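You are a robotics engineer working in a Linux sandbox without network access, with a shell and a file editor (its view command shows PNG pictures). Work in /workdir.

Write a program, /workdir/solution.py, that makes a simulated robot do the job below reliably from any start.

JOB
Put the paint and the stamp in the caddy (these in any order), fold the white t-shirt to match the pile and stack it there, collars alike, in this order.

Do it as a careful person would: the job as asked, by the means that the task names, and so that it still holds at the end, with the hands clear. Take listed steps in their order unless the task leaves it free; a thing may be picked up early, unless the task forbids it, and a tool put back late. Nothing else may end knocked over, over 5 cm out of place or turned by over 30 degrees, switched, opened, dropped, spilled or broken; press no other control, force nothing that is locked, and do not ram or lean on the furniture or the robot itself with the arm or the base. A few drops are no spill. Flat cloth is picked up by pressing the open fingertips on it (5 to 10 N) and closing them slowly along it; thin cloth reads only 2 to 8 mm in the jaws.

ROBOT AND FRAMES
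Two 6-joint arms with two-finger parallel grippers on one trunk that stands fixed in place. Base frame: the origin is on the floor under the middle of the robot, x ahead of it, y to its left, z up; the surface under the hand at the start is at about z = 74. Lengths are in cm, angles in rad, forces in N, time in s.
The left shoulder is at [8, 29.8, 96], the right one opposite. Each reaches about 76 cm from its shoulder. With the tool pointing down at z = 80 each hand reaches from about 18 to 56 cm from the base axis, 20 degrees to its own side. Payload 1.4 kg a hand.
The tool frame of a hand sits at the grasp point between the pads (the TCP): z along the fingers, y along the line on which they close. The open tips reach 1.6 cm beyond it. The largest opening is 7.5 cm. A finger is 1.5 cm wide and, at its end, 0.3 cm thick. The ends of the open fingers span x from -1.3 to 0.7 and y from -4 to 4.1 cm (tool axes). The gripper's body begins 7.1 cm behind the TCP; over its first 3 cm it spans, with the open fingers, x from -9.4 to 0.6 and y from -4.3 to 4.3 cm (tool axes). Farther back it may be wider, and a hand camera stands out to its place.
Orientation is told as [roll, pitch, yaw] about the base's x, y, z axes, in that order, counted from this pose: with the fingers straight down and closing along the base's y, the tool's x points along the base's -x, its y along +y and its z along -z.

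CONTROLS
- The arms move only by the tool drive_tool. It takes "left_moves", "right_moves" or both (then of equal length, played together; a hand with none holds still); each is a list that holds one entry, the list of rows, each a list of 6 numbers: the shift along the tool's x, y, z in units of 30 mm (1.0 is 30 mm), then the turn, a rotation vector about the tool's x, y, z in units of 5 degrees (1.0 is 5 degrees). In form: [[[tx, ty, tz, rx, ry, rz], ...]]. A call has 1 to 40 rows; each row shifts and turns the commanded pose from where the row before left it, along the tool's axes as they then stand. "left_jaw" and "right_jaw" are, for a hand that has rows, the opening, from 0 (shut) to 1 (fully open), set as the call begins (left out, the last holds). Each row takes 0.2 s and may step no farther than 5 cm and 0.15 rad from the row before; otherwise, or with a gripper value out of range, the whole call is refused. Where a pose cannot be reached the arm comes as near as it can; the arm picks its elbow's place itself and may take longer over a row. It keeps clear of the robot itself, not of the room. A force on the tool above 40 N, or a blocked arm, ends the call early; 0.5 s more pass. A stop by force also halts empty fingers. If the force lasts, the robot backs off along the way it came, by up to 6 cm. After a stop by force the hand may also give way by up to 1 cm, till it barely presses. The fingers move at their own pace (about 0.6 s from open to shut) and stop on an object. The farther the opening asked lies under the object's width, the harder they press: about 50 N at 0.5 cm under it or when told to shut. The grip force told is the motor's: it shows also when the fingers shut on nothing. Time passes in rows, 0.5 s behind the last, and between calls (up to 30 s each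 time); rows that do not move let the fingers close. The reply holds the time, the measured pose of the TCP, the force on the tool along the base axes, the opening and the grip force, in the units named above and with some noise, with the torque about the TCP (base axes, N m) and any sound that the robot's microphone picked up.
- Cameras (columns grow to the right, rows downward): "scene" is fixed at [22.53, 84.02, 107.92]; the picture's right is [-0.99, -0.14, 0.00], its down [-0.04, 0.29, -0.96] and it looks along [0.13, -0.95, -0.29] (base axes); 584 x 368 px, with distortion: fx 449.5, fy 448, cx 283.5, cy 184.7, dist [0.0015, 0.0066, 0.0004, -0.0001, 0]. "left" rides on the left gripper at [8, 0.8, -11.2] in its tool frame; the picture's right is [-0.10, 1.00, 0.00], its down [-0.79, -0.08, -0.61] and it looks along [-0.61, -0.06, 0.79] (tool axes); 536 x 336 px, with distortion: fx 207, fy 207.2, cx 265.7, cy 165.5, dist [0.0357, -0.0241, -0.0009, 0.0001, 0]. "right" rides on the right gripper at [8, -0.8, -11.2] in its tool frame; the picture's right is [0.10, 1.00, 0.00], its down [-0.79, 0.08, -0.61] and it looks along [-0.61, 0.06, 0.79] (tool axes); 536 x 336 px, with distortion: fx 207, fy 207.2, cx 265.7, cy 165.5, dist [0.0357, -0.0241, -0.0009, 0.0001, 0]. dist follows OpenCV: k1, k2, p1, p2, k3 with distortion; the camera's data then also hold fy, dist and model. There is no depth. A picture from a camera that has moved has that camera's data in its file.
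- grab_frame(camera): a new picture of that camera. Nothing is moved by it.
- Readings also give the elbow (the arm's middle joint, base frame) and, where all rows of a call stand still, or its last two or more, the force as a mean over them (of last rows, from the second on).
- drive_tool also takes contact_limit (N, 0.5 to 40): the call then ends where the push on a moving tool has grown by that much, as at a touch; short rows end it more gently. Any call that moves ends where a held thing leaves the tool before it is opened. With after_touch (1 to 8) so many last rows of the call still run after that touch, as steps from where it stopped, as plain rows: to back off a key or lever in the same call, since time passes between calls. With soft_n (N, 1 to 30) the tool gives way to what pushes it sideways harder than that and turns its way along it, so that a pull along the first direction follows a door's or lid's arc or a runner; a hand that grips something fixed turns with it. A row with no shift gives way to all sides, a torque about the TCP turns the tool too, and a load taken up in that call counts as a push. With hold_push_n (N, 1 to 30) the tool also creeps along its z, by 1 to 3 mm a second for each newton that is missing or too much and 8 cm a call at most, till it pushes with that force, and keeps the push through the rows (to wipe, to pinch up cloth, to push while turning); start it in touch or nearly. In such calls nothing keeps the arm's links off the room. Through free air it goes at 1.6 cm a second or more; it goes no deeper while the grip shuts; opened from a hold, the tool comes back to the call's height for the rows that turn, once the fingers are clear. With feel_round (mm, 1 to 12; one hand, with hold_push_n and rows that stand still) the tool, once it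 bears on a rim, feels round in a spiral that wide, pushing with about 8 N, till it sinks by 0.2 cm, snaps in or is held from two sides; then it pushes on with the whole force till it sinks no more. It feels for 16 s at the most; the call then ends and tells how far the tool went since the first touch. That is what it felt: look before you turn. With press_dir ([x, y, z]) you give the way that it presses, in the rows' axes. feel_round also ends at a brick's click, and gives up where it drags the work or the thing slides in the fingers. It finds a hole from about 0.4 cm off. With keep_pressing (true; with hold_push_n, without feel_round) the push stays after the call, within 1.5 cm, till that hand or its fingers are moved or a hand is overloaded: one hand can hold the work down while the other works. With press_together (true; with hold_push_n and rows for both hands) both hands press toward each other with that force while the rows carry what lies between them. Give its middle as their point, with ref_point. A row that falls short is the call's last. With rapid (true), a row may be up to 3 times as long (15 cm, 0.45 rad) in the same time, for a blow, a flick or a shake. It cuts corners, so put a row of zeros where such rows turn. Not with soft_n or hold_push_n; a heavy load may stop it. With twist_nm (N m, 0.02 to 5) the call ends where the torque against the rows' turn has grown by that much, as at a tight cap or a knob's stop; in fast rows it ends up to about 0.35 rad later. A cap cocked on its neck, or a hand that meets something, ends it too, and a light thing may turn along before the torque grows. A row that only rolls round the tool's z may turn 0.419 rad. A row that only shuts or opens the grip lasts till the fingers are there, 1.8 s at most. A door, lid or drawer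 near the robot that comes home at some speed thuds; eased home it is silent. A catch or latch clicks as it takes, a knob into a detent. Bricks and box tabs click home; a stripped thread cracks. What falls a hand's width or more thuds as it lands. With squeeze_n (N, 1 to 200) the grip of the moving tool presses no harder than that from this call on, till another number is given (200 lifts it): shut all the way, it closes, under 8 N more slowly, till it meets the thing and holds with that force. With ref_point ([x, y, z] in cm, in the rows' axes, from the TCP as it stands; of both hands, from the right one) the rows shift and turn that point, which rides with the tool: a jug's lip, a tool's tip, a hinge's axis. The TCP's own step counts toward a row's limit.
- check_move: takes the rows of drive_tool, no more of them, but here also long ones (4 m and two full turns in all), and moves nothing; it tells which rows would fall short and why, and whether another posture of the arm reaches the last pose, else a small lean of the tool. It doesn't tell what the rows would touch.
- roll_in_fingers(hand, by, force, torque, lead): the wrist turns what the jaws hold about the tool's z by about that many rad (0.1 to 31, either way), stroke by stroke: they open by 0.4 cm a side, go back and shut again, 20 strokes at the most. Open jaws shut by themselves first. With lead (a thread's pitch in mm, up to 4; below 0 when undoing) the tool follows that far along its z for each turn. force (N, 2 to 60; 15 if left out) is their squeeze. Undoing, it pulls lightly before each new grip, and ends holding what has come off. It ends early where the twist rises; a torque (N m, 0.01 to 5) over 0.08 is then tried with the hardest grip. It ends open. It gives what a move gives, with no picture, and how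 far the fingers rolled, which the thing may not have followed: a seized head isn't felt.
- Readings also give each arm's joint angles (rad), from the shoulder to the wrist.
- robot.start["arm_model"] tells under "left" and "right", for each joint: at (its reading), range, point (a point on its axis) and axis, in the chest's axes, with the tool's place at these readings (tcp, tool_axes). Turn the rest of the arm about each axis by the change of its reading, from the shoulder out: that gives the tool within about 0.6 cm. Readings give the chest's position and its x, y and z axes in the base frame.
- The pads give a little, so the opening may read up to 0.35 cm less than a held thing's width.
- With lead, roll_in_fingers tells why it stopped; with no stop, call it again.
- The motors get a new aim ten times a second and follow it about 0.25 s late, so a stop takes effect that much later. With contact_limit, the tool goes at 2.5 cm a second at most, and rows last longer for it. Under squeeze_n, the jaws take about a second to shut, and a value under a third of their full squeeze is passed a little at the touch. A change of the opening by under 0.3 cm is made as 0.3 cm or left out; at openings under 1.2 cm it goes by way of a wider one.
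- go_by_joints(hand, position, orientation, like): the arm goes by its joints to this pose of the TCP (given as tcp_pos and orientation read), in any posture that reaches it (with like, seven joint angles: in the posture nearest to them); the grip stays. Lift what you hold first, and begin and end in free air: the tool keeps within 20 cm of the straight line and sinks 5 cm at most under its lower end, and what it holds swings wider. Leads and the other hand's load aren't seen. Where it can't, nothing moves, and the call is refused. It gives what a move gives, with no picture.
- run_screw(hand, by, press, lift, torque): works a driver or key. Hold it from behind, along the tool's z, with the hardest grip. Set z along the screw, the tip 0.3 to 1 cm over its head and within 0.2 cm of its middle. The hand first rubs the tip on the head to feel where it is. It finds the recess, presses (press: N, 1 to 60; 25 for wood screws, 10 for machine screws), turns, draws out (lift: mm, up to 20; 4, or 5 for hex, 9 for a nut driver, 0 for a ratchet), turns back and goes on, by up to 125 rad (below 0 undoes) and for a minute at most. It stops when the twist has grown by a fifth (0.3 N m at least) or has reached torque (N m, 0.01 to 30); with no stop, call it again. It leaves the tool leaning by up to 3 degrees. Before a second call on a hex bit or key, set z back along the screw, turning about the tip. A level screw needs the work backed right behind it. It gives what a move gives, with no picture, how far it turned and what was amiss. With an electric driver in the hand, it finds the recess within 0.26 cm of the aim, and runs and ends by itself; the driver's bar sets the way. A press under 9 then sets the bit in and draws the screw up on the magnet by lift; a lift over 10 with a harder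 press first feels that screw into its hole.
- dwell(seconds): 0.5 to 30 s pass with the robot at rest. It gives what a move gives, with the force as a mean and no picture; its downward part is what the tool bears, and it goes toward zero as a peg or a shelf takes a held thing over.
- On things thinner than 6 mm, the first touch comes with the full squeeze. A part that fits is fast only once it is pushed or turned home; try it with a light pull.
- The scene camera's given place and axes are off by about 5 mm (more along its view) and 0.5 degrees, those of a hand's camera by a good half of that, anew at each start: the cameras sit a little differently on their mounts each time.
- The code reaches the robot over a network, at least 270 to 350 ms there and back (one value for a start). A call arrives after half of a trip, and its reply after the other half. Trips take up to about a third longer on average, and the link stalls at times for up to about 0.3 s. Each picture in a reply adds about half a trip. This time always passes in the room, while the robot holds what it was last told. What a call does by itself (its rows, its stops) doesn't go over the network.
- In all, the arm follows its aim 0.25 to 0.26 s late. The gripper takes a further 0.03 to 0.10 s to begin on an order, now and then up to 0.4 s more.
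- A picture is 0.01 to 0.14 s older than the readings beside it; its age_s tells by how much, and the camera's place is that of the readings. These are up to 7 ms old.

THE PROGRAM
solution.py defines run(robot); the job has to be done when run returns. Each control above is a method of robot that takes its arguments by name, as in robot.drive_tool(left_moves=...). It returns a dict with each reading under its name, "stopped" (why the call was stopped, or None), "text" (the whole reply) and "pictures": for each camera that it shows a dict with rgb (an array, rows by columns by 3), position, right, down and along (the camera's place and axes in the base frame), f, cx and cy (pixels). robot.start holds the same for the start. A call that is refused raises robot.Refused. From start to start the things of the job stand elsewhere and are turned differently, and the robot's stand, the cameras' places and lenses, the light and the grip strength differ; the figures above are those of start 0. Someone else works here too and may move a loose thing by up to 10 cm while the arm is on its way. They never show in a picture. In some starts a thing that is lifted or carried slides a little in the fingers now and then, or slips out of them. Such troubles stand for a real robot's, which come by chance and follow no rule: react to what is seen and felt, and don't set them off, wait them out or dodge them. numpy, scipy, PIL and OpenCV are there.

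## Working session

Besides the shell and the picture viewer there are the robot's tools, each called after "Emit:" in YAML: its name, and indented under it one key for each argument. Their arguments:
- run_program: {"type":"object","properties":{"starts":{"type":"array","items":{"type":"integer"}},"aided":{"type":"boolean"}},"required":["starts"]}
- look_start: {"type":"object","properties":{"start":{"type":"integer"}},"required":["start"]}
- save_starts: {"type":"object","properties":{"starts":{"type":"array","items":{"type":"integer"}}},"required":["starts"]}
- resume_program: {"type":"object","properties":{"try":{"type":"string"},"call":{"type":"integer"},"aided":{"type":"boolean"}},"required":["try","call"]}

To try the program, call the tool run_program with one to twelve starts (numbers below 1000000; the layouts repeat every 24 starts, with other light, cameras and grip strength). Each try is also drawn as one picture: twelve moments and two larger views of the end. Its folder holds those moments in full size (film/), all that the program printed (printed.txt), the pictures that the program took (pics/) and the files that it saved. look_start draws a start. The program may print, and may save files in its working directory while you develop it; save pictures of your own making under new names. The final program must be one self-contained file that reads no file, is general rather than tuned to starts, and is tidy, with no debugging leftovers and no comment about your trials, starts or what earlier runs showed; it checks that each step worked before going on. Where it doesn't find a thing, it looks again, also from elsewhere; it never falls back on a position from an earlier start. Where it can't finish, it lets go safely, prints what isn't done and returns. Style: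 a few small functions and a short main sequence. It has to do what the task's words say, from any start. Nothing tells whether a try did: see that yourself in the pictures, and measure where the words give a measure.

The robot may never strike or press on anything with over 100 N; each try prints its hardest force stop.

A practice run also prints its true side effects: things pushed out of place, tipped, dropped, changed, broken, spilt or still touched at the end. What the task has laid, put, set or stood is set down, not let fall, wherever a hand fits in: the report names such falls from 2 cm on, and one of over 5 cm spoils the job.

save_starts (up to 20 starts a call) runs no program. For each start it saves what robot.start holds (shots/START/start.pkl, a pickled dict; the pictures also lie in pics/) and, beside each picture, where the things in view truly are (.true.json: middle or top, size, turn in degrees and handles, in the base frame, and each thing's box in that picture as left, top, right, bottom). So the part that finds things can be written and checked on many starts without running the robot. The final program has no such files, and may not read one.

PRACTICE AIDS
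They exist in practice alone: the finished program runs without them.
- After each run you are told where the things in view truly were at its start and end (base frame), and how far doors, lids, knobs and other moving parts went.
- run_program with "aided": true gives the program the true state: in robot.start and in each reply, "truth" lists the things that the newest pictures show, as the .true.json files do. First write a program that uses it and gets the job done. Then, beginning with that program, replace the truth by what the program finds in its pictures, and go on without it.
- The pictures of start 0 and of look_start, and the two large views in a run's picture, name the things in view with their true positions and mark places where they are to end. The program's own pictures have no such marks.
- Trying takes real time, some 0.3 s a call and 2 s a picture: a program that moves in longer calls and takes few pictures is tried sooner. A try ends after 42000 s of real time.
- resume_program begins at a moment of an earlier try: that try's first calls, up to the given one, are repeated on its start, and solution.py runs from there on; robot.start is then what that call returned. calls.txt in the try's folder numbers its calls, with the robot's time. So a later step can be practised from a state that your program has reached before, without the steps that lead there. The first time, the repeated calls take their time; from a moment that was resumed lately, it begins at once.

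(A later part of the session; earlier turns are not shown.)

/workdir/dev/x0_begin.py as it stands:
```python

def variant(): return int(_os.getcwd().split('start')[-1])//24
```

View /workdir/dev/v1.png

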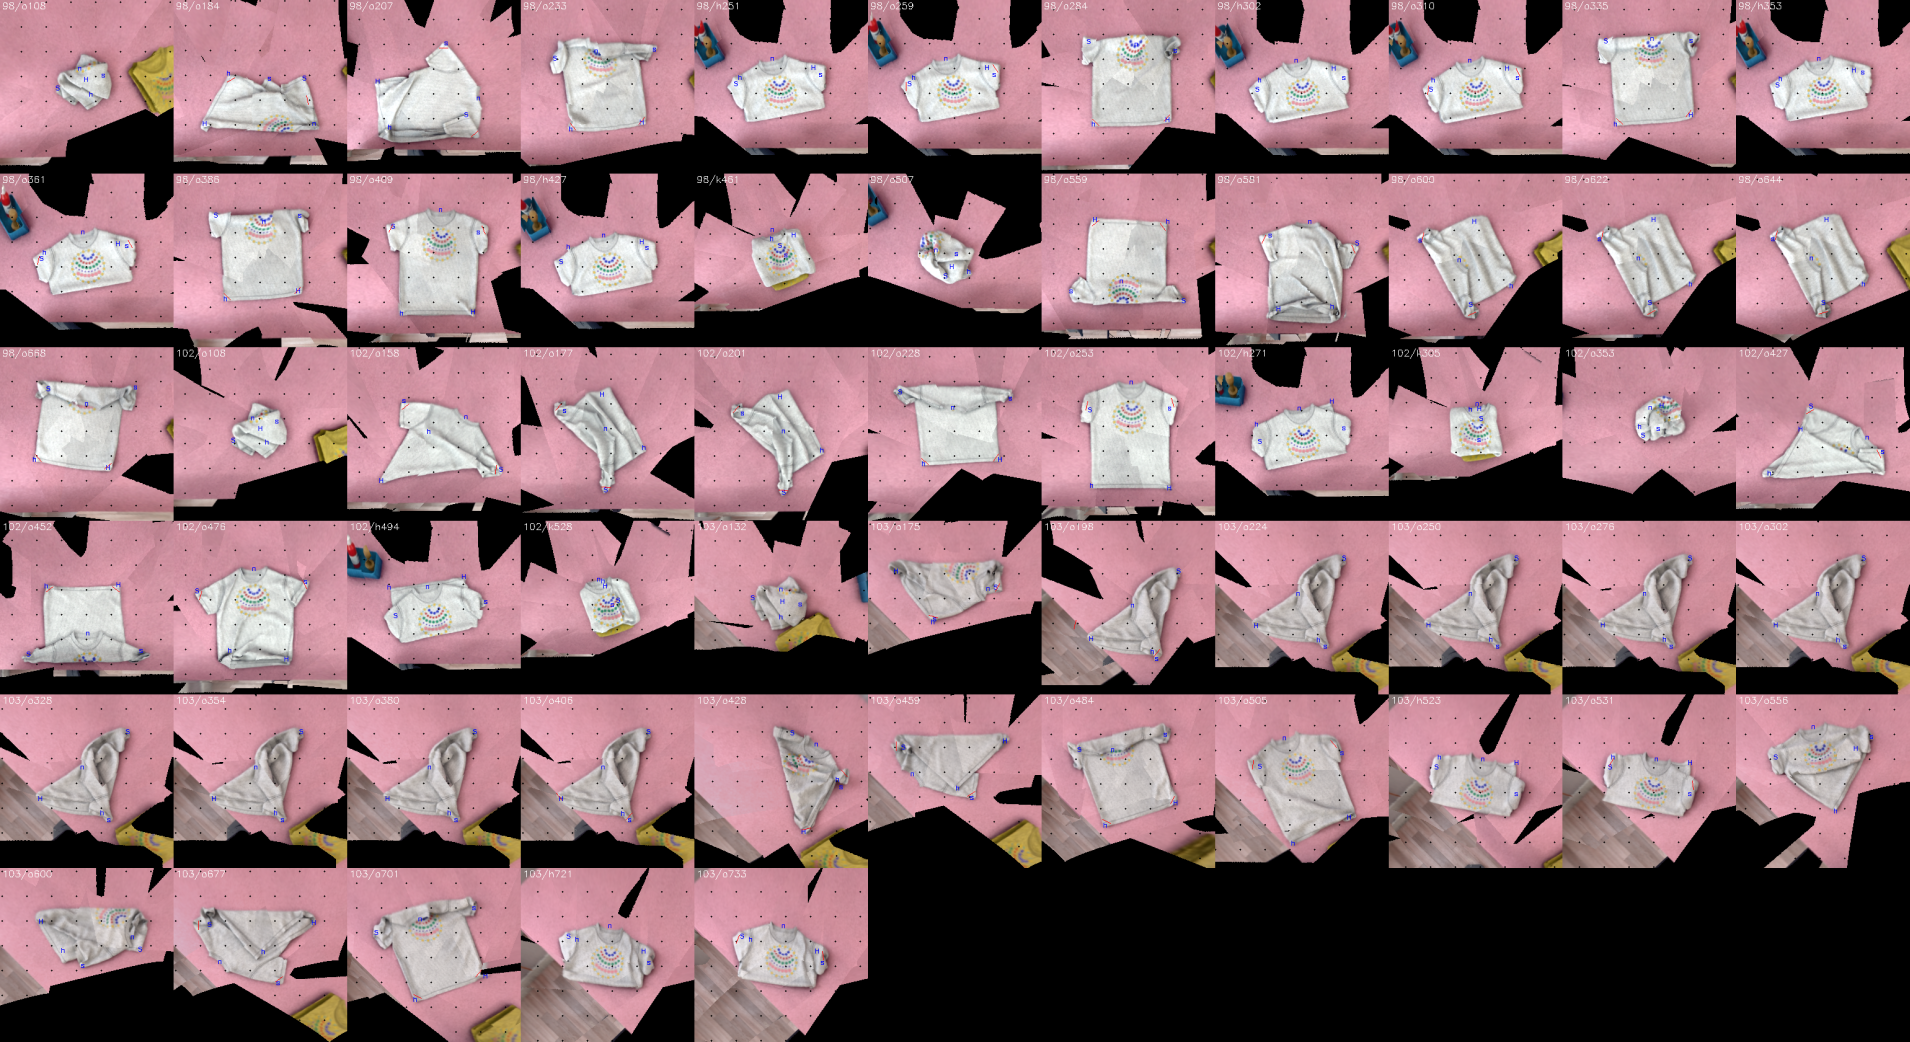

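View /workdir/dev/v2.png

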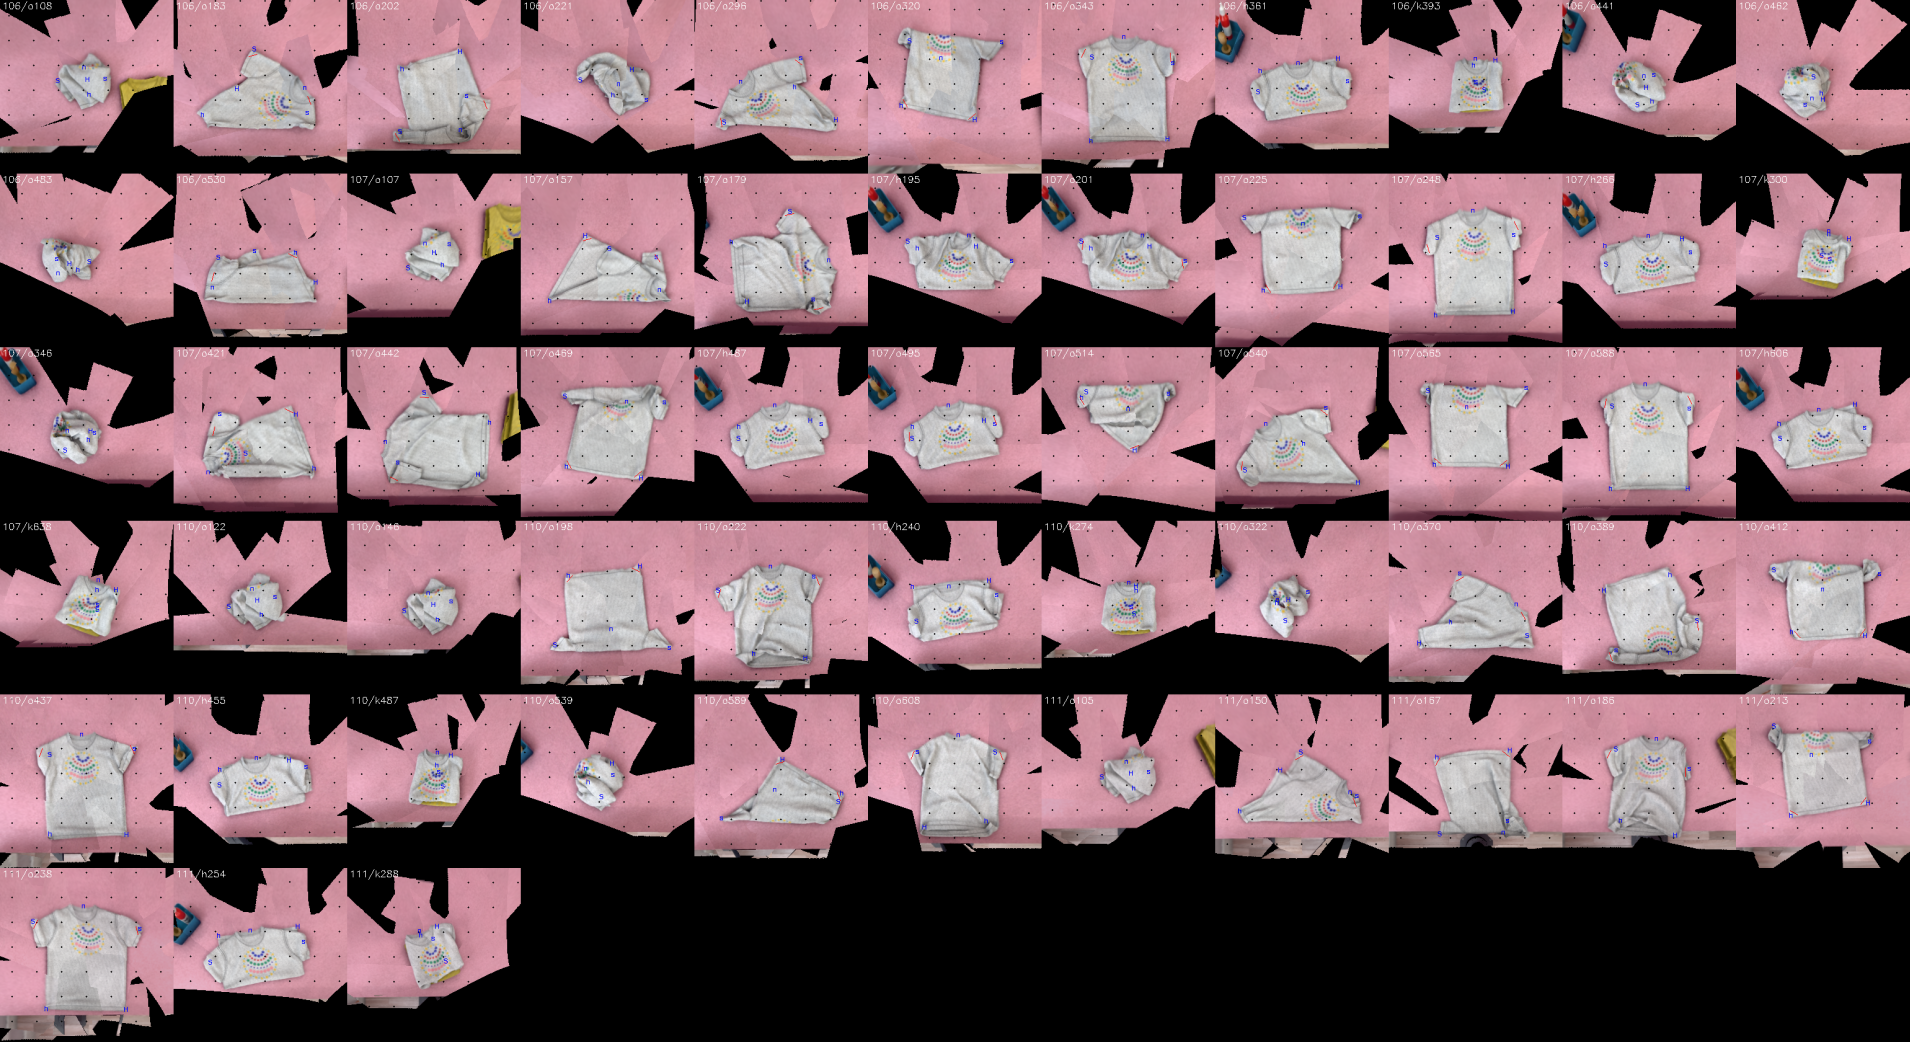

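View /workdir/dev/v.png

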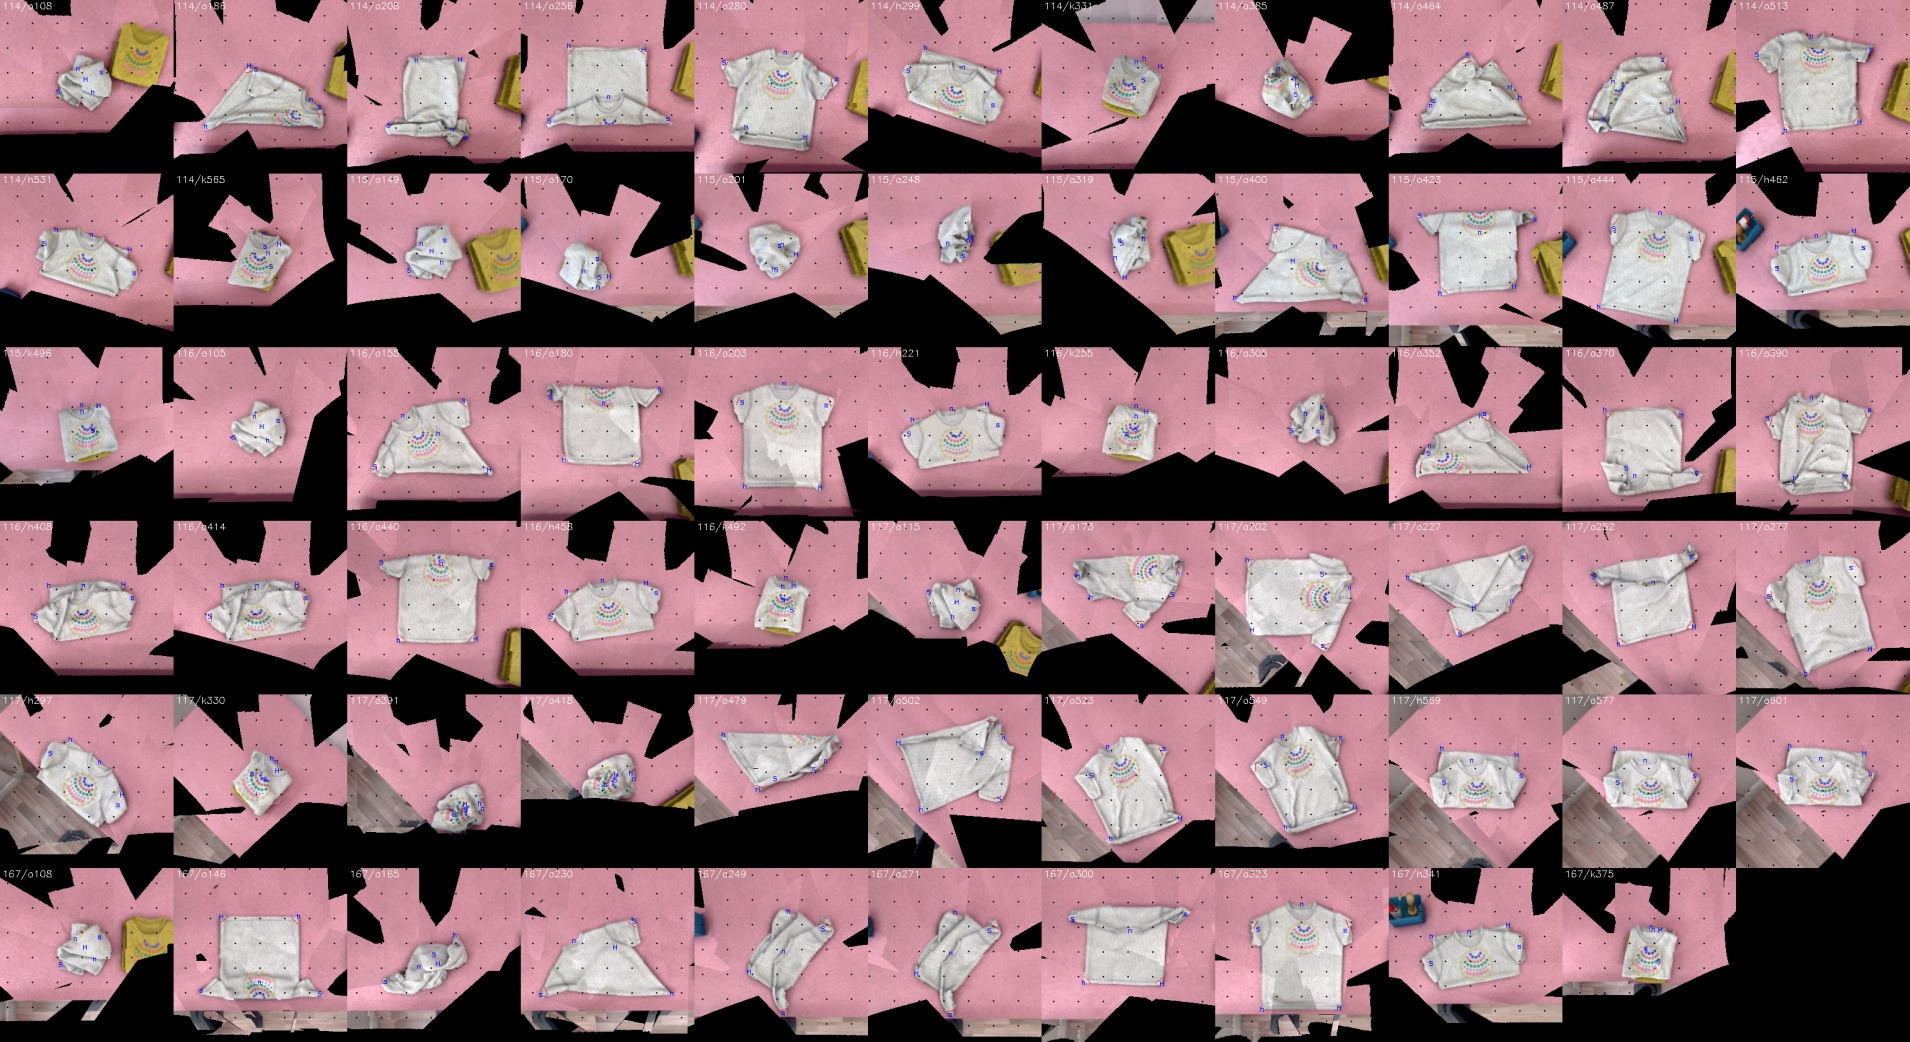

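```bash
cd /workdir/dev; ls; wc -l p?_*.py x?_*.py; cat build.sh
```

```text
M0.pkl
M1.pkl
M17.pkl
M18.pkl
M19.pkl
M4.pkl
P0.pkl
P1.pkl
P17.pkl
P19.pkl
P4.pkl
__pycache__
ba.py
ba2.py
ba3.py
ba4.py
ba5.py
build.sh
caps.pkl
col.py
coll.pkl
coll2.pkl
core.py
crop.py
devtools.py
dry.py
dry2.py
e1.py
e10.py
e11.py
e12.py
e2.py
e20.py
e3.py
e37.py
e4.py
e5.py
e6.py
e7.py
e8.py
e9.py
e_full.py
each.py
ed.py
err.py
gaps.npy
lay.py
layouts.pkl
lib.py
m0.png
m1.png
m2.png
m3.png
m4.png
m5.png
mm.py
mo.py
mont.py
mont2.py
old
p1_geom.py
p2_vision.py
p3_rig.py
p4_survey.py
p5_things.py
p6_stow.py
p7_cloth.py
p8_shirt.py
p9_plan.py
pa_move.py
pb_fold.py
pc_main.py
plank.py
q_shape.py
queue.json
rows.py
scenes.pkl
seq.sh
sheet.py
sl.py
states.pkl
t1.py
t10.py
t11.py
t12.py
t13.py
t14.py
t15.py
t16.py
t17.py
t18.py
t19.py
t2.py
t20.py
t21.py
t22.py
t23.py
t24.py
t25.py
t26.py
t27.py
t28.py
t29.py
t3.py
t30.py
t31.py
t32.py
t33.py
t34.py
t35.py
t36.py
t37.py
t38.py
t39.py
t4.py
t40.py
t41.py
t42.py
t43.py
t5.py
t6.py
t7.py
t8.py
t9.py
tex.py
top.png
top.py
true_poses.pkl
v.png
v1.png
v2.png
x0_begin.py
x1_util.py
x2_fold.py
   143 p1_geom.py
   255 p2_vision.py
   259 p3_rig.py
    30 p4_survey.py
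   157 p5_things.py
   154 p6_stow.py
   163 p7_cloth.py
   118 p8_shirt.py
   206 p9_plan.py
   158 pa_move.py
   289 pb_fold.py
    51 pc_main.py
     2 x0_begin.py
    25 x1_util.py
     0 x2_fold.py
  2010 total
#!/bin/bash
cd /workdir/dev; cat p?_*.py devtools.py x0_begin.py x1_util.py x2_fold.py > core.py; cat core.py ${1:-/dev/null} > ../solution.py; python3 -m py_compile ../solution.py
```

```bash
cd /workdir/dev; cat pb_fold.py
```

```text
# ---------------------------------------------------------------- opening the shirt out

def put_down(rig):
    """Lay down what cloth the hands hold, let go and take them away."""
    carrying = [h for h in HANDS if holding(rig, h) and tips(rig, h)[2] > 8][:1]
    for hand in sorted(HANDS, key=carrying.count):
        if hand in carrying:
            site = trail_site(rig, hand)
            rig.shirt = site(15, 0)
            with suppress(Missed):
                sweep(rig, {hand: [(*site(4, 0), 48), (*site(26, 0), 3)]})
        let_go(rig, [hand])
        rig.travel({hand: parked(hand)})


@contextmanager
def recovering(rig):
    """If something is missed, put the shirt down and go on."""
    try:
        yield
    except Missed as trouble: #DEV
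        log('MISSED', trouble); put_down(rig) #DEV
    except Missed:
        put_down(rig)


def take_corner(rig, sight, attempt):
    """Pinch a corner of the shirt that sticks out and is easy to reach; return the hand that has it."""
    plans = []
    for xy, yaw in (sight.corner(way(attempt + k * 2 * np.pi / 5), 2.6) for k in range(5)):
        spots, room = max((plan_corners(rig, {h: (xy, yaw)}) for h in HANDS), key=lambda plan: plan[1])
        plans.append((5 * min(room, 0.08) + sight.sharpness(xy), spots))
    spots = sorted(plans, key=lambda plan: plan[0])[-1 - attempt % 2][1]
    pinch(rig, spots)
    return next(iter(spots))


def take_tail(rig, hand):
    """Lift the shirt by one hand and draw it out; the other hand pinches what hung lowest.  Returns how far apart they hold it."""
    site, picker, views = trail_site(rig, hand), other(hand), []
    rig.shirt = near = site(8, 0)
    rig.travel({picker: parked(picker)}, jaws={picker: 7.5})
    sweep(rig, {hand: [(*(tips(rig, hand)[:2] + site.origin) / 2, 45), (*site.origin, 57)]}, {hand: azimuth(hand, site.origin)}, hold=2)
    sweep(rig, {hand: [(*near, 50), (*site(TRAIL, 0), 57 - TRAIL)]})
    for _ in range(3):
        poses = [pose for twist in (0, 0.6, -0.6, 1.2, -1.2) if (pose := vantage(rig, picker, near, twist=twist))]
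        if not poses:
            raise Missed("the shirt's tail is out of sight")
        rig.travel({picker: max(poses, key=lambda pose: min(6, apart({picker: pose, hand: rig.pose(hand)})))})
        views.append(rig.look(picker))
        tail, before = Sight(rig, views, near).corner(-site.ahead), near
        near = tail[0]
        if np.linalg.norm(near - before) < 7:
            break
    length = np.linalg.norm(near - tips(rig, hand)[:2]) + tips(rig, hand)[2]
    log('LENGTH', length) #DEV
    pinch(rig, plan_corners(rig, {picker: tail})[0])
    return length


def spread(rig, drape, site, side):
    """Hang the shirt between the hands, widen them till it is taut, and lay it out at a site."""
    log('spread', site.origin, round(site.angle, 2), side) #DEV
    rig.shirt = site(-drape.length / 2, 0)
    yaws = {h: easier_yaw(h, xy, xy, heading(unit(xy - site.origin) + site.ahead), 0)[0] for h, xy in site.ends(0, 20 * side).items()}
    for width in np.arange(np.clip(span(rig), min(drape.width - 6, 30), drape.width - 2), drape.widest, 3.5):
        lay(rig, site, side * width / 2, drape.path[:1], yaws, within=9)
        log('gap', width, span(rig)) #DEV
        if width - span(rig) > 2.6:
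            break
    lay(rig, site, side * (span(rig) + 0.5) / 2, drape.path[1:], yaws)
    let_go(rig, HANDS)


def lay_by_diagonal(rig, sight, attempt):
    """From any heap to a shirt that lies folded once: what hangs lowest, twice over, are a sleeve and the far hem corner."""
    hand = take_corner(rig, sight, attempt)
    for enough in (47, 45.5, 45.5, 0):
        if take_tail(rig, hand) > enough:
            break
        let_go(rig, [hand])
        hand = other(hand)
    site, _, side = plan_drape(rig, BY_DIAGONAL, bearing_of({h: tips(rig, h) for h in HANDS}))
    spread(rig, BY_DIAGONAL, site, side)


def flopped(sight, body):
    """Whether the collar has flopped over or under, as it does when the shirt hangs by its sleeves; it may hide the print."""
    return sight.extent(body, 0)[1] < 35


def handholds(sight, side, cuffs, last):
    """Corners for both hands, and a drape, by which the shirt gets nearer to lying open and face up; the best first.

    Where that is known, cuffs tell each hand the direction in which its sleeve sticks out.
    """
    def both_ways(corners, drapes=(BY_SLEEVES, TO_SWAP)):
        return list(zip((dict(zip(HANDS, corners)), dict(zip(HANDS, corners[::-1]))), drapes))

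    (body, flaw), loose, shows = body_of(sight), loose_corners(sight), sight.emblem() is not None
    holds = both_ways([sight.corner(cuffs[h]) for h in HANDS]) if cuffs else []
    if flaw < 1.5 or (body and sight.area > 1150):
        facing = side if shows or flopped(sight, body) else -side
        sleeves, hem = ([sight.corner(unit(k * body.aside + lead * body.ahead)) for k in (facing, -facing)] for lead in (0.2, -1))
        by_sleeves, by_hem = both_ways(sleeves), both_ways(hem, (BY_HEM, BY_HEM))
        hem_first = last is not BY_HEM and (flopped(sight, body) or (shows and last is BY_SLEEVES))
        return holds + (by_hem + by_sleeves if hem_first else by_sleeves + by_hem)
    if cuffs or not loose:
        return holds
    if np.linalg.norm(loose[0][0] - loose[1][0]) >= 34:
        return both_ways(loose[:2][::(side if shows else -side) * loose[2]])
    return sorted(both_ways(loose[:2], BY_SIDE.values()), key=lambda hold: -hold[0]["left"][0][1])


def lay_by_corners(rig, holds):
    """Lay the shirt out by the first of some handholds that the hands can reach; return its drape, or None."""
    for corners, drape in holds:
        spots, room = plan_corners(rig, corners)
        log('   hold', [k for k, v in globals().items() if v is drape], corners['left'][0], corners['right'][0], round(room, 2)) #DEV
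        if room > -0.02:
            site, _, side = plan_drape(rig, drape, bearing_of({h: xy for h, (xy, yaw) in corners.items()}))
            log('   tight', round(_, 1)) #DEV
            pinch(rig, spots)
            rig.cuffs = None
            spread(rig, drape, site, side)
            if drape is TO_SWAP:
                rig.cuffs = {h: unit(xy - site.origin) for h, xy in site.ends(0.4, -side).items()}
            return drape
    return None


def waist_of(sight):
    """The frame of the line on which to halve a shirt that lies open with its face up; None if it doesn't."""
    (body, flaw), emblem = body_of(sight), sight.emblem()
    if flaw >= 1 or emblem is None or flopped(sight, body):
        return None
    # The hem may be turned over and the chest wrinkled, so both the hem and the print count.
    return Site(body(1.3 + 0.7 * body.local(emblem)[0], 0), body.angle)


def open_out(rig, side):
    """Handle the shirt till it lies ready for halving; return its sight and its waist."""
    drape, in_a_row = None, 0
    for attempt in range(18):
        sight = find_shirt(rig)
        waist = waist_of(sight)
        log('LIE', attempt, 'area', sight.area, 'face', sight.emblem() is not None, 'flaw', round(body_of(sight)[1], 2), 'cuffs', bool(rig.cuffs), 'waist', waist and (waist.origin, round(waist.angle, 2), Space(rig).both(waist.ends(0, 14 * side), 0, waist.angle + np.pi / 2))); draw(rig, sight, f'o{rig.robot.n}', [c for hold in handholds(sight, side, rig.cuffs, drape)[:1] for c in hold[0].values()]) #DEV
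        if waist and Space(rig).both(waist.ends(0, 14 * side), 0, waist.angle + np.pi / 2) > -3:
            return sight, waist
        in_time(rig) #DEV
        holds = handholds(sight, side, rig.cuffs, drape) if in_a_row < 7 else []
        drape, in_a_row = None, in_a_row + 1
        with recovering(rig):
            drape = lay_by_corners(rig, holds)
            if not drape:
                rig.cuffs, in_a_row = None, 0
                lay_by_diagonal(rig, sight, attempt)
    raise Failed("the shirt could not be opened out")


# ---------------------------------------------------------------- folding and stacking

def lift_line(rig, places, pull, path):
    """Raise the pinched line, pulled a little taut, along a path of (shift, height); return half its length."""
    middle = (places["left"] + places["right"]) / 2
    sweep(rig, {h: [(*(xy + pull * unit(xy - middle) + shift), height) for shift, height in path] for h, xy in places.items()},
          lean=0.1, pressing=True)
    return np.linalg.norm(places["left"] - middle) + pull


def fold_in_half(rig, sight, waist, side):
    """Pinch a ridge across the open shirt and lay it down with the chest on top; return the plan for the rest."""
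    across, plan = Site(waist.origin, waist.angle + np.pi / 2), plan_stacking(rig, side, waist.angle)[0]
    low, high = sight.extent(across, 1.5)
    ends, goals = dict(zip(HANDS, [across(high - 1.3, 0), across(low + 1.3, 0)][::side])), plan.crease.ends(0, -14 * side)
    log('PLAN side', side, 'held', plan.side, 'collar', plan.collar, 'pile', plan.pile.xy, 'crease', plan.crease.origin, plan.crease.angle, plan.dev) #DEV
    pinch(rig, plan_line(rig, ends, goals, across.angle)[0], 3.6)
    half = -side * lift_line(rig, ends, 0.6, [(0, 13), (0, 25)])
    rig.shirt = plan.crease(-11, 0)
    lay(rig, plan.crease, half, BY_MIDDLE.path[:1], lean=0.1, hold=3)
    lay(rig, plan.crease, half, BY_MIDDLE.path[1:], lean=0.1, step=2.5)
    let_go(rig, HANDS, 2.4)
    rig.cuffs = {h: unit(xy - plan.crease(2, 0)) for h, xy in goals.items()}
    return plan


def fold_line(sight, plan, leeway):
    """The places at which the hands take the halved shirt for the last fold; None if its halves don't lie on each other."""
    site, asides, aside, emblem = plan.crease, np.arange(-11, 12, 2.0), -FOLD_LINE * plan.side, sight.emblem()
    if emblem is None:
        log('HALVED', site.origin, site.angle, 'no print') #DEV
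        return None
    for _ in range(3):
        slope, offset = np.polyfit(asides, [sight.extent(site, b)[1] for b in asides], 1)
        site = Site(site(offset, 0), site.angle - np.arctan(slope))
        site = Site(site(0, site.local(emblem)[1]), site.angle)
    depths = [-sight.extent(site, k * aside)[0] for k in (0.9, -0.9, 1.55, -1.55)]
    sleeves, middle = np.abs(sight.sides(site, range(-16, -2))).max(0), sight.sides(site, [-1]).mean()
    flaws = [abs(site.local(emblem)[0] + 7.3), (max(depths) - 21) / 1.6, abs(depths[0] - depths[1]) / 1.7, abs(middle) / 1.7,
             (19.5 - sleeves.min()) / 2]
    log('HALVED', site.origin, site.angle, 'depths', np.array(depths), 'sleeves', sleeves, 'middle', round(middle, 1), 'print', site.local(emblem), 'flaws', np.array(flaws), 'area', sight.area) #DEV
    if max(flaws) > leeway:
        return None
    # Both halves have to be in the pinch; the hem shows beside the shoulders.
    depth = min(0.8 * depths[2] + 0.2 * depths[3] - 1.5, 11.4 - site.local(emblem)[0])
    return dict(zip(HANDS, [site(-depth, aside), site(sight.extent(site, aside)[1] - 1.2, aside)][::plan.collar]))


def halve(rig):
    """Open the shirt out and halve it till that has gone well; return its sight, the plan and the places for the last fold."""
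    side = plan_opening(rig)[2]
    for attempt in range(6):
        with recovering(rig):
            plan = fold_in_half(rig, *open_out(rig, side), side)
            sight = see_shirt(rig, rig.shirt, 1.0)
            places = fold_line(sight, plan, 1 + 0.2 * attempt)
            draw(rig, sight, f'h{rig.robot.n}') #DEV
            if places:
                return sight, plan, places
    raise Failed("the shirt could not be folded in half")


def fold_onto_pile(rig, plan, places):
    """Lift the halved shirt along a line beside its middle, and lay it on the pile so that both sides go under."""
    rim, line = plan.rim(rig.things[PILE].site), Site(np.zeros(2), bearing_of(places))
    outward = line.ahead * np.sign(plan.half)
    spots, room = plan_line(rig, places, rim.ends(0, plan.half), line.angle)
    log('fold pinch', room) #DEV
    pinch(rig, spots, 5.4)
    half = np.sign(plan.half) * lift_line(rig, places, 0.3, [(-6 * outward, 16), (0, 31), (0, 37)])
    path, rig.shirt = np.array(ZIGZAG) + [0, PILE.height], rig.things[PILE].xy
    lay(rig, rim, half, path[:1], lean=0.1, hold=5)
    film(rig) #DEV
    lay(rig, rim, half, path[1:2], lean=0.1, step=3)
    with rig.ignoring("pile"):
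        lay(rig, rim, half, path[2:], lean=0.1, step=2.5)
    let_go(rig, HANDS, 2.6)


def lies_neatly(rig):
    """Whether the shirt covers the pile evenly, in its size and with its print showing in the middle."""
    pile = rig.things[PILE].site
    sight = see_shirt(rig, pile.origin, PILE.height + 2)
    if sight.area < 250 or sight.emblem() is None:
        log('PACKET no print', sight.area); draw(rig, sight, f'k{rig.robot.n}') #DEV
        return False
    edges = np.array([np.median([sight.extent(pile, b) for b in range(-6, 7, 2)], 0), np.median(sight.sides(pile, range(-8, 7, 2)), 0)])
    local, emblem, size = pile.local(sight.cells), pile.local(sight.emblem()), np.array([[22.5], [18.6]])
    beyond = np.abs(np.percentile(local, (0.2, 99.8), axis=0).T - edges)
    log('PACKET', edges.ravel(), 'size', np.diff(edges).ravel(), 'out', beyond.ravel(), 'print', emblem, 'area', sight.area, 'fill', sight.area / np.diff(edges).prod(), 'pile', pile.origin, pile.angle); draw(rig, sight, f'k{rig.robot.n}'); film(rig) #DEV
    return (np.abs(np.diff(edges) - size).max() < 2.5 and np.abs(np.abs(edges) - size / 2).max() < 2.4 and beyond.max() < 1.6
            and abs(emblem[1] - edges[1].mean()) < 2.3 and emblem[0] < edges[0].mean())


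def clear_pile(rig, home):
    """Take the shirt off the pile if it lies there, and draw the pile out of the way again."""
    for _ in range(4):
        sight = see_shirt(rig, rig.things[PILE].xy, PILE.height + 1)
        covered = np.array([xy for xy in sight.cells[::16] if ground(rig, xy)])
        if len(covered) < 8:
            break
        middle = covered[np.argmin(np.linalg.norm(covered - covered.mean(0), axis=1))]
        spots = max((plan_corners(rig, {h: (middle, azimuth(h, middle))}) for h in HANDS), key=lambda plan: plan[1])[0]
        with suppress(Missed):
            pinch(rig, spots, 5.0)
            sweep(rig, {h: [(*middle, 45)] for h in spots})
        put_down(rig)
    see_again(rig, rig.things[PILE])
    drag_pile(rig, home)


def fold_and_stack(rig, home):
    """Fold the shirt onto the pile, which is drawn within the reach of both hands for it."""
    for attempt in range(4):
        if attempt:
            in_time(rig, 1500) #DEV
            clear_pile(rig, home)
        sight, plan, places = halve(rig)
        with recovering(rig):
            see_again(rig, rig.things[PILE])
            with rig.minding(sight.cells[::80], 3):
                drag_pile(rig, plan.pile)
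            rig.cuffs = None
            fold_onto_pile(rig, plan, places)
            if lies_neatly(rig):
                return
    raise Failed("the shirt is not folded neatly on the pile")
```

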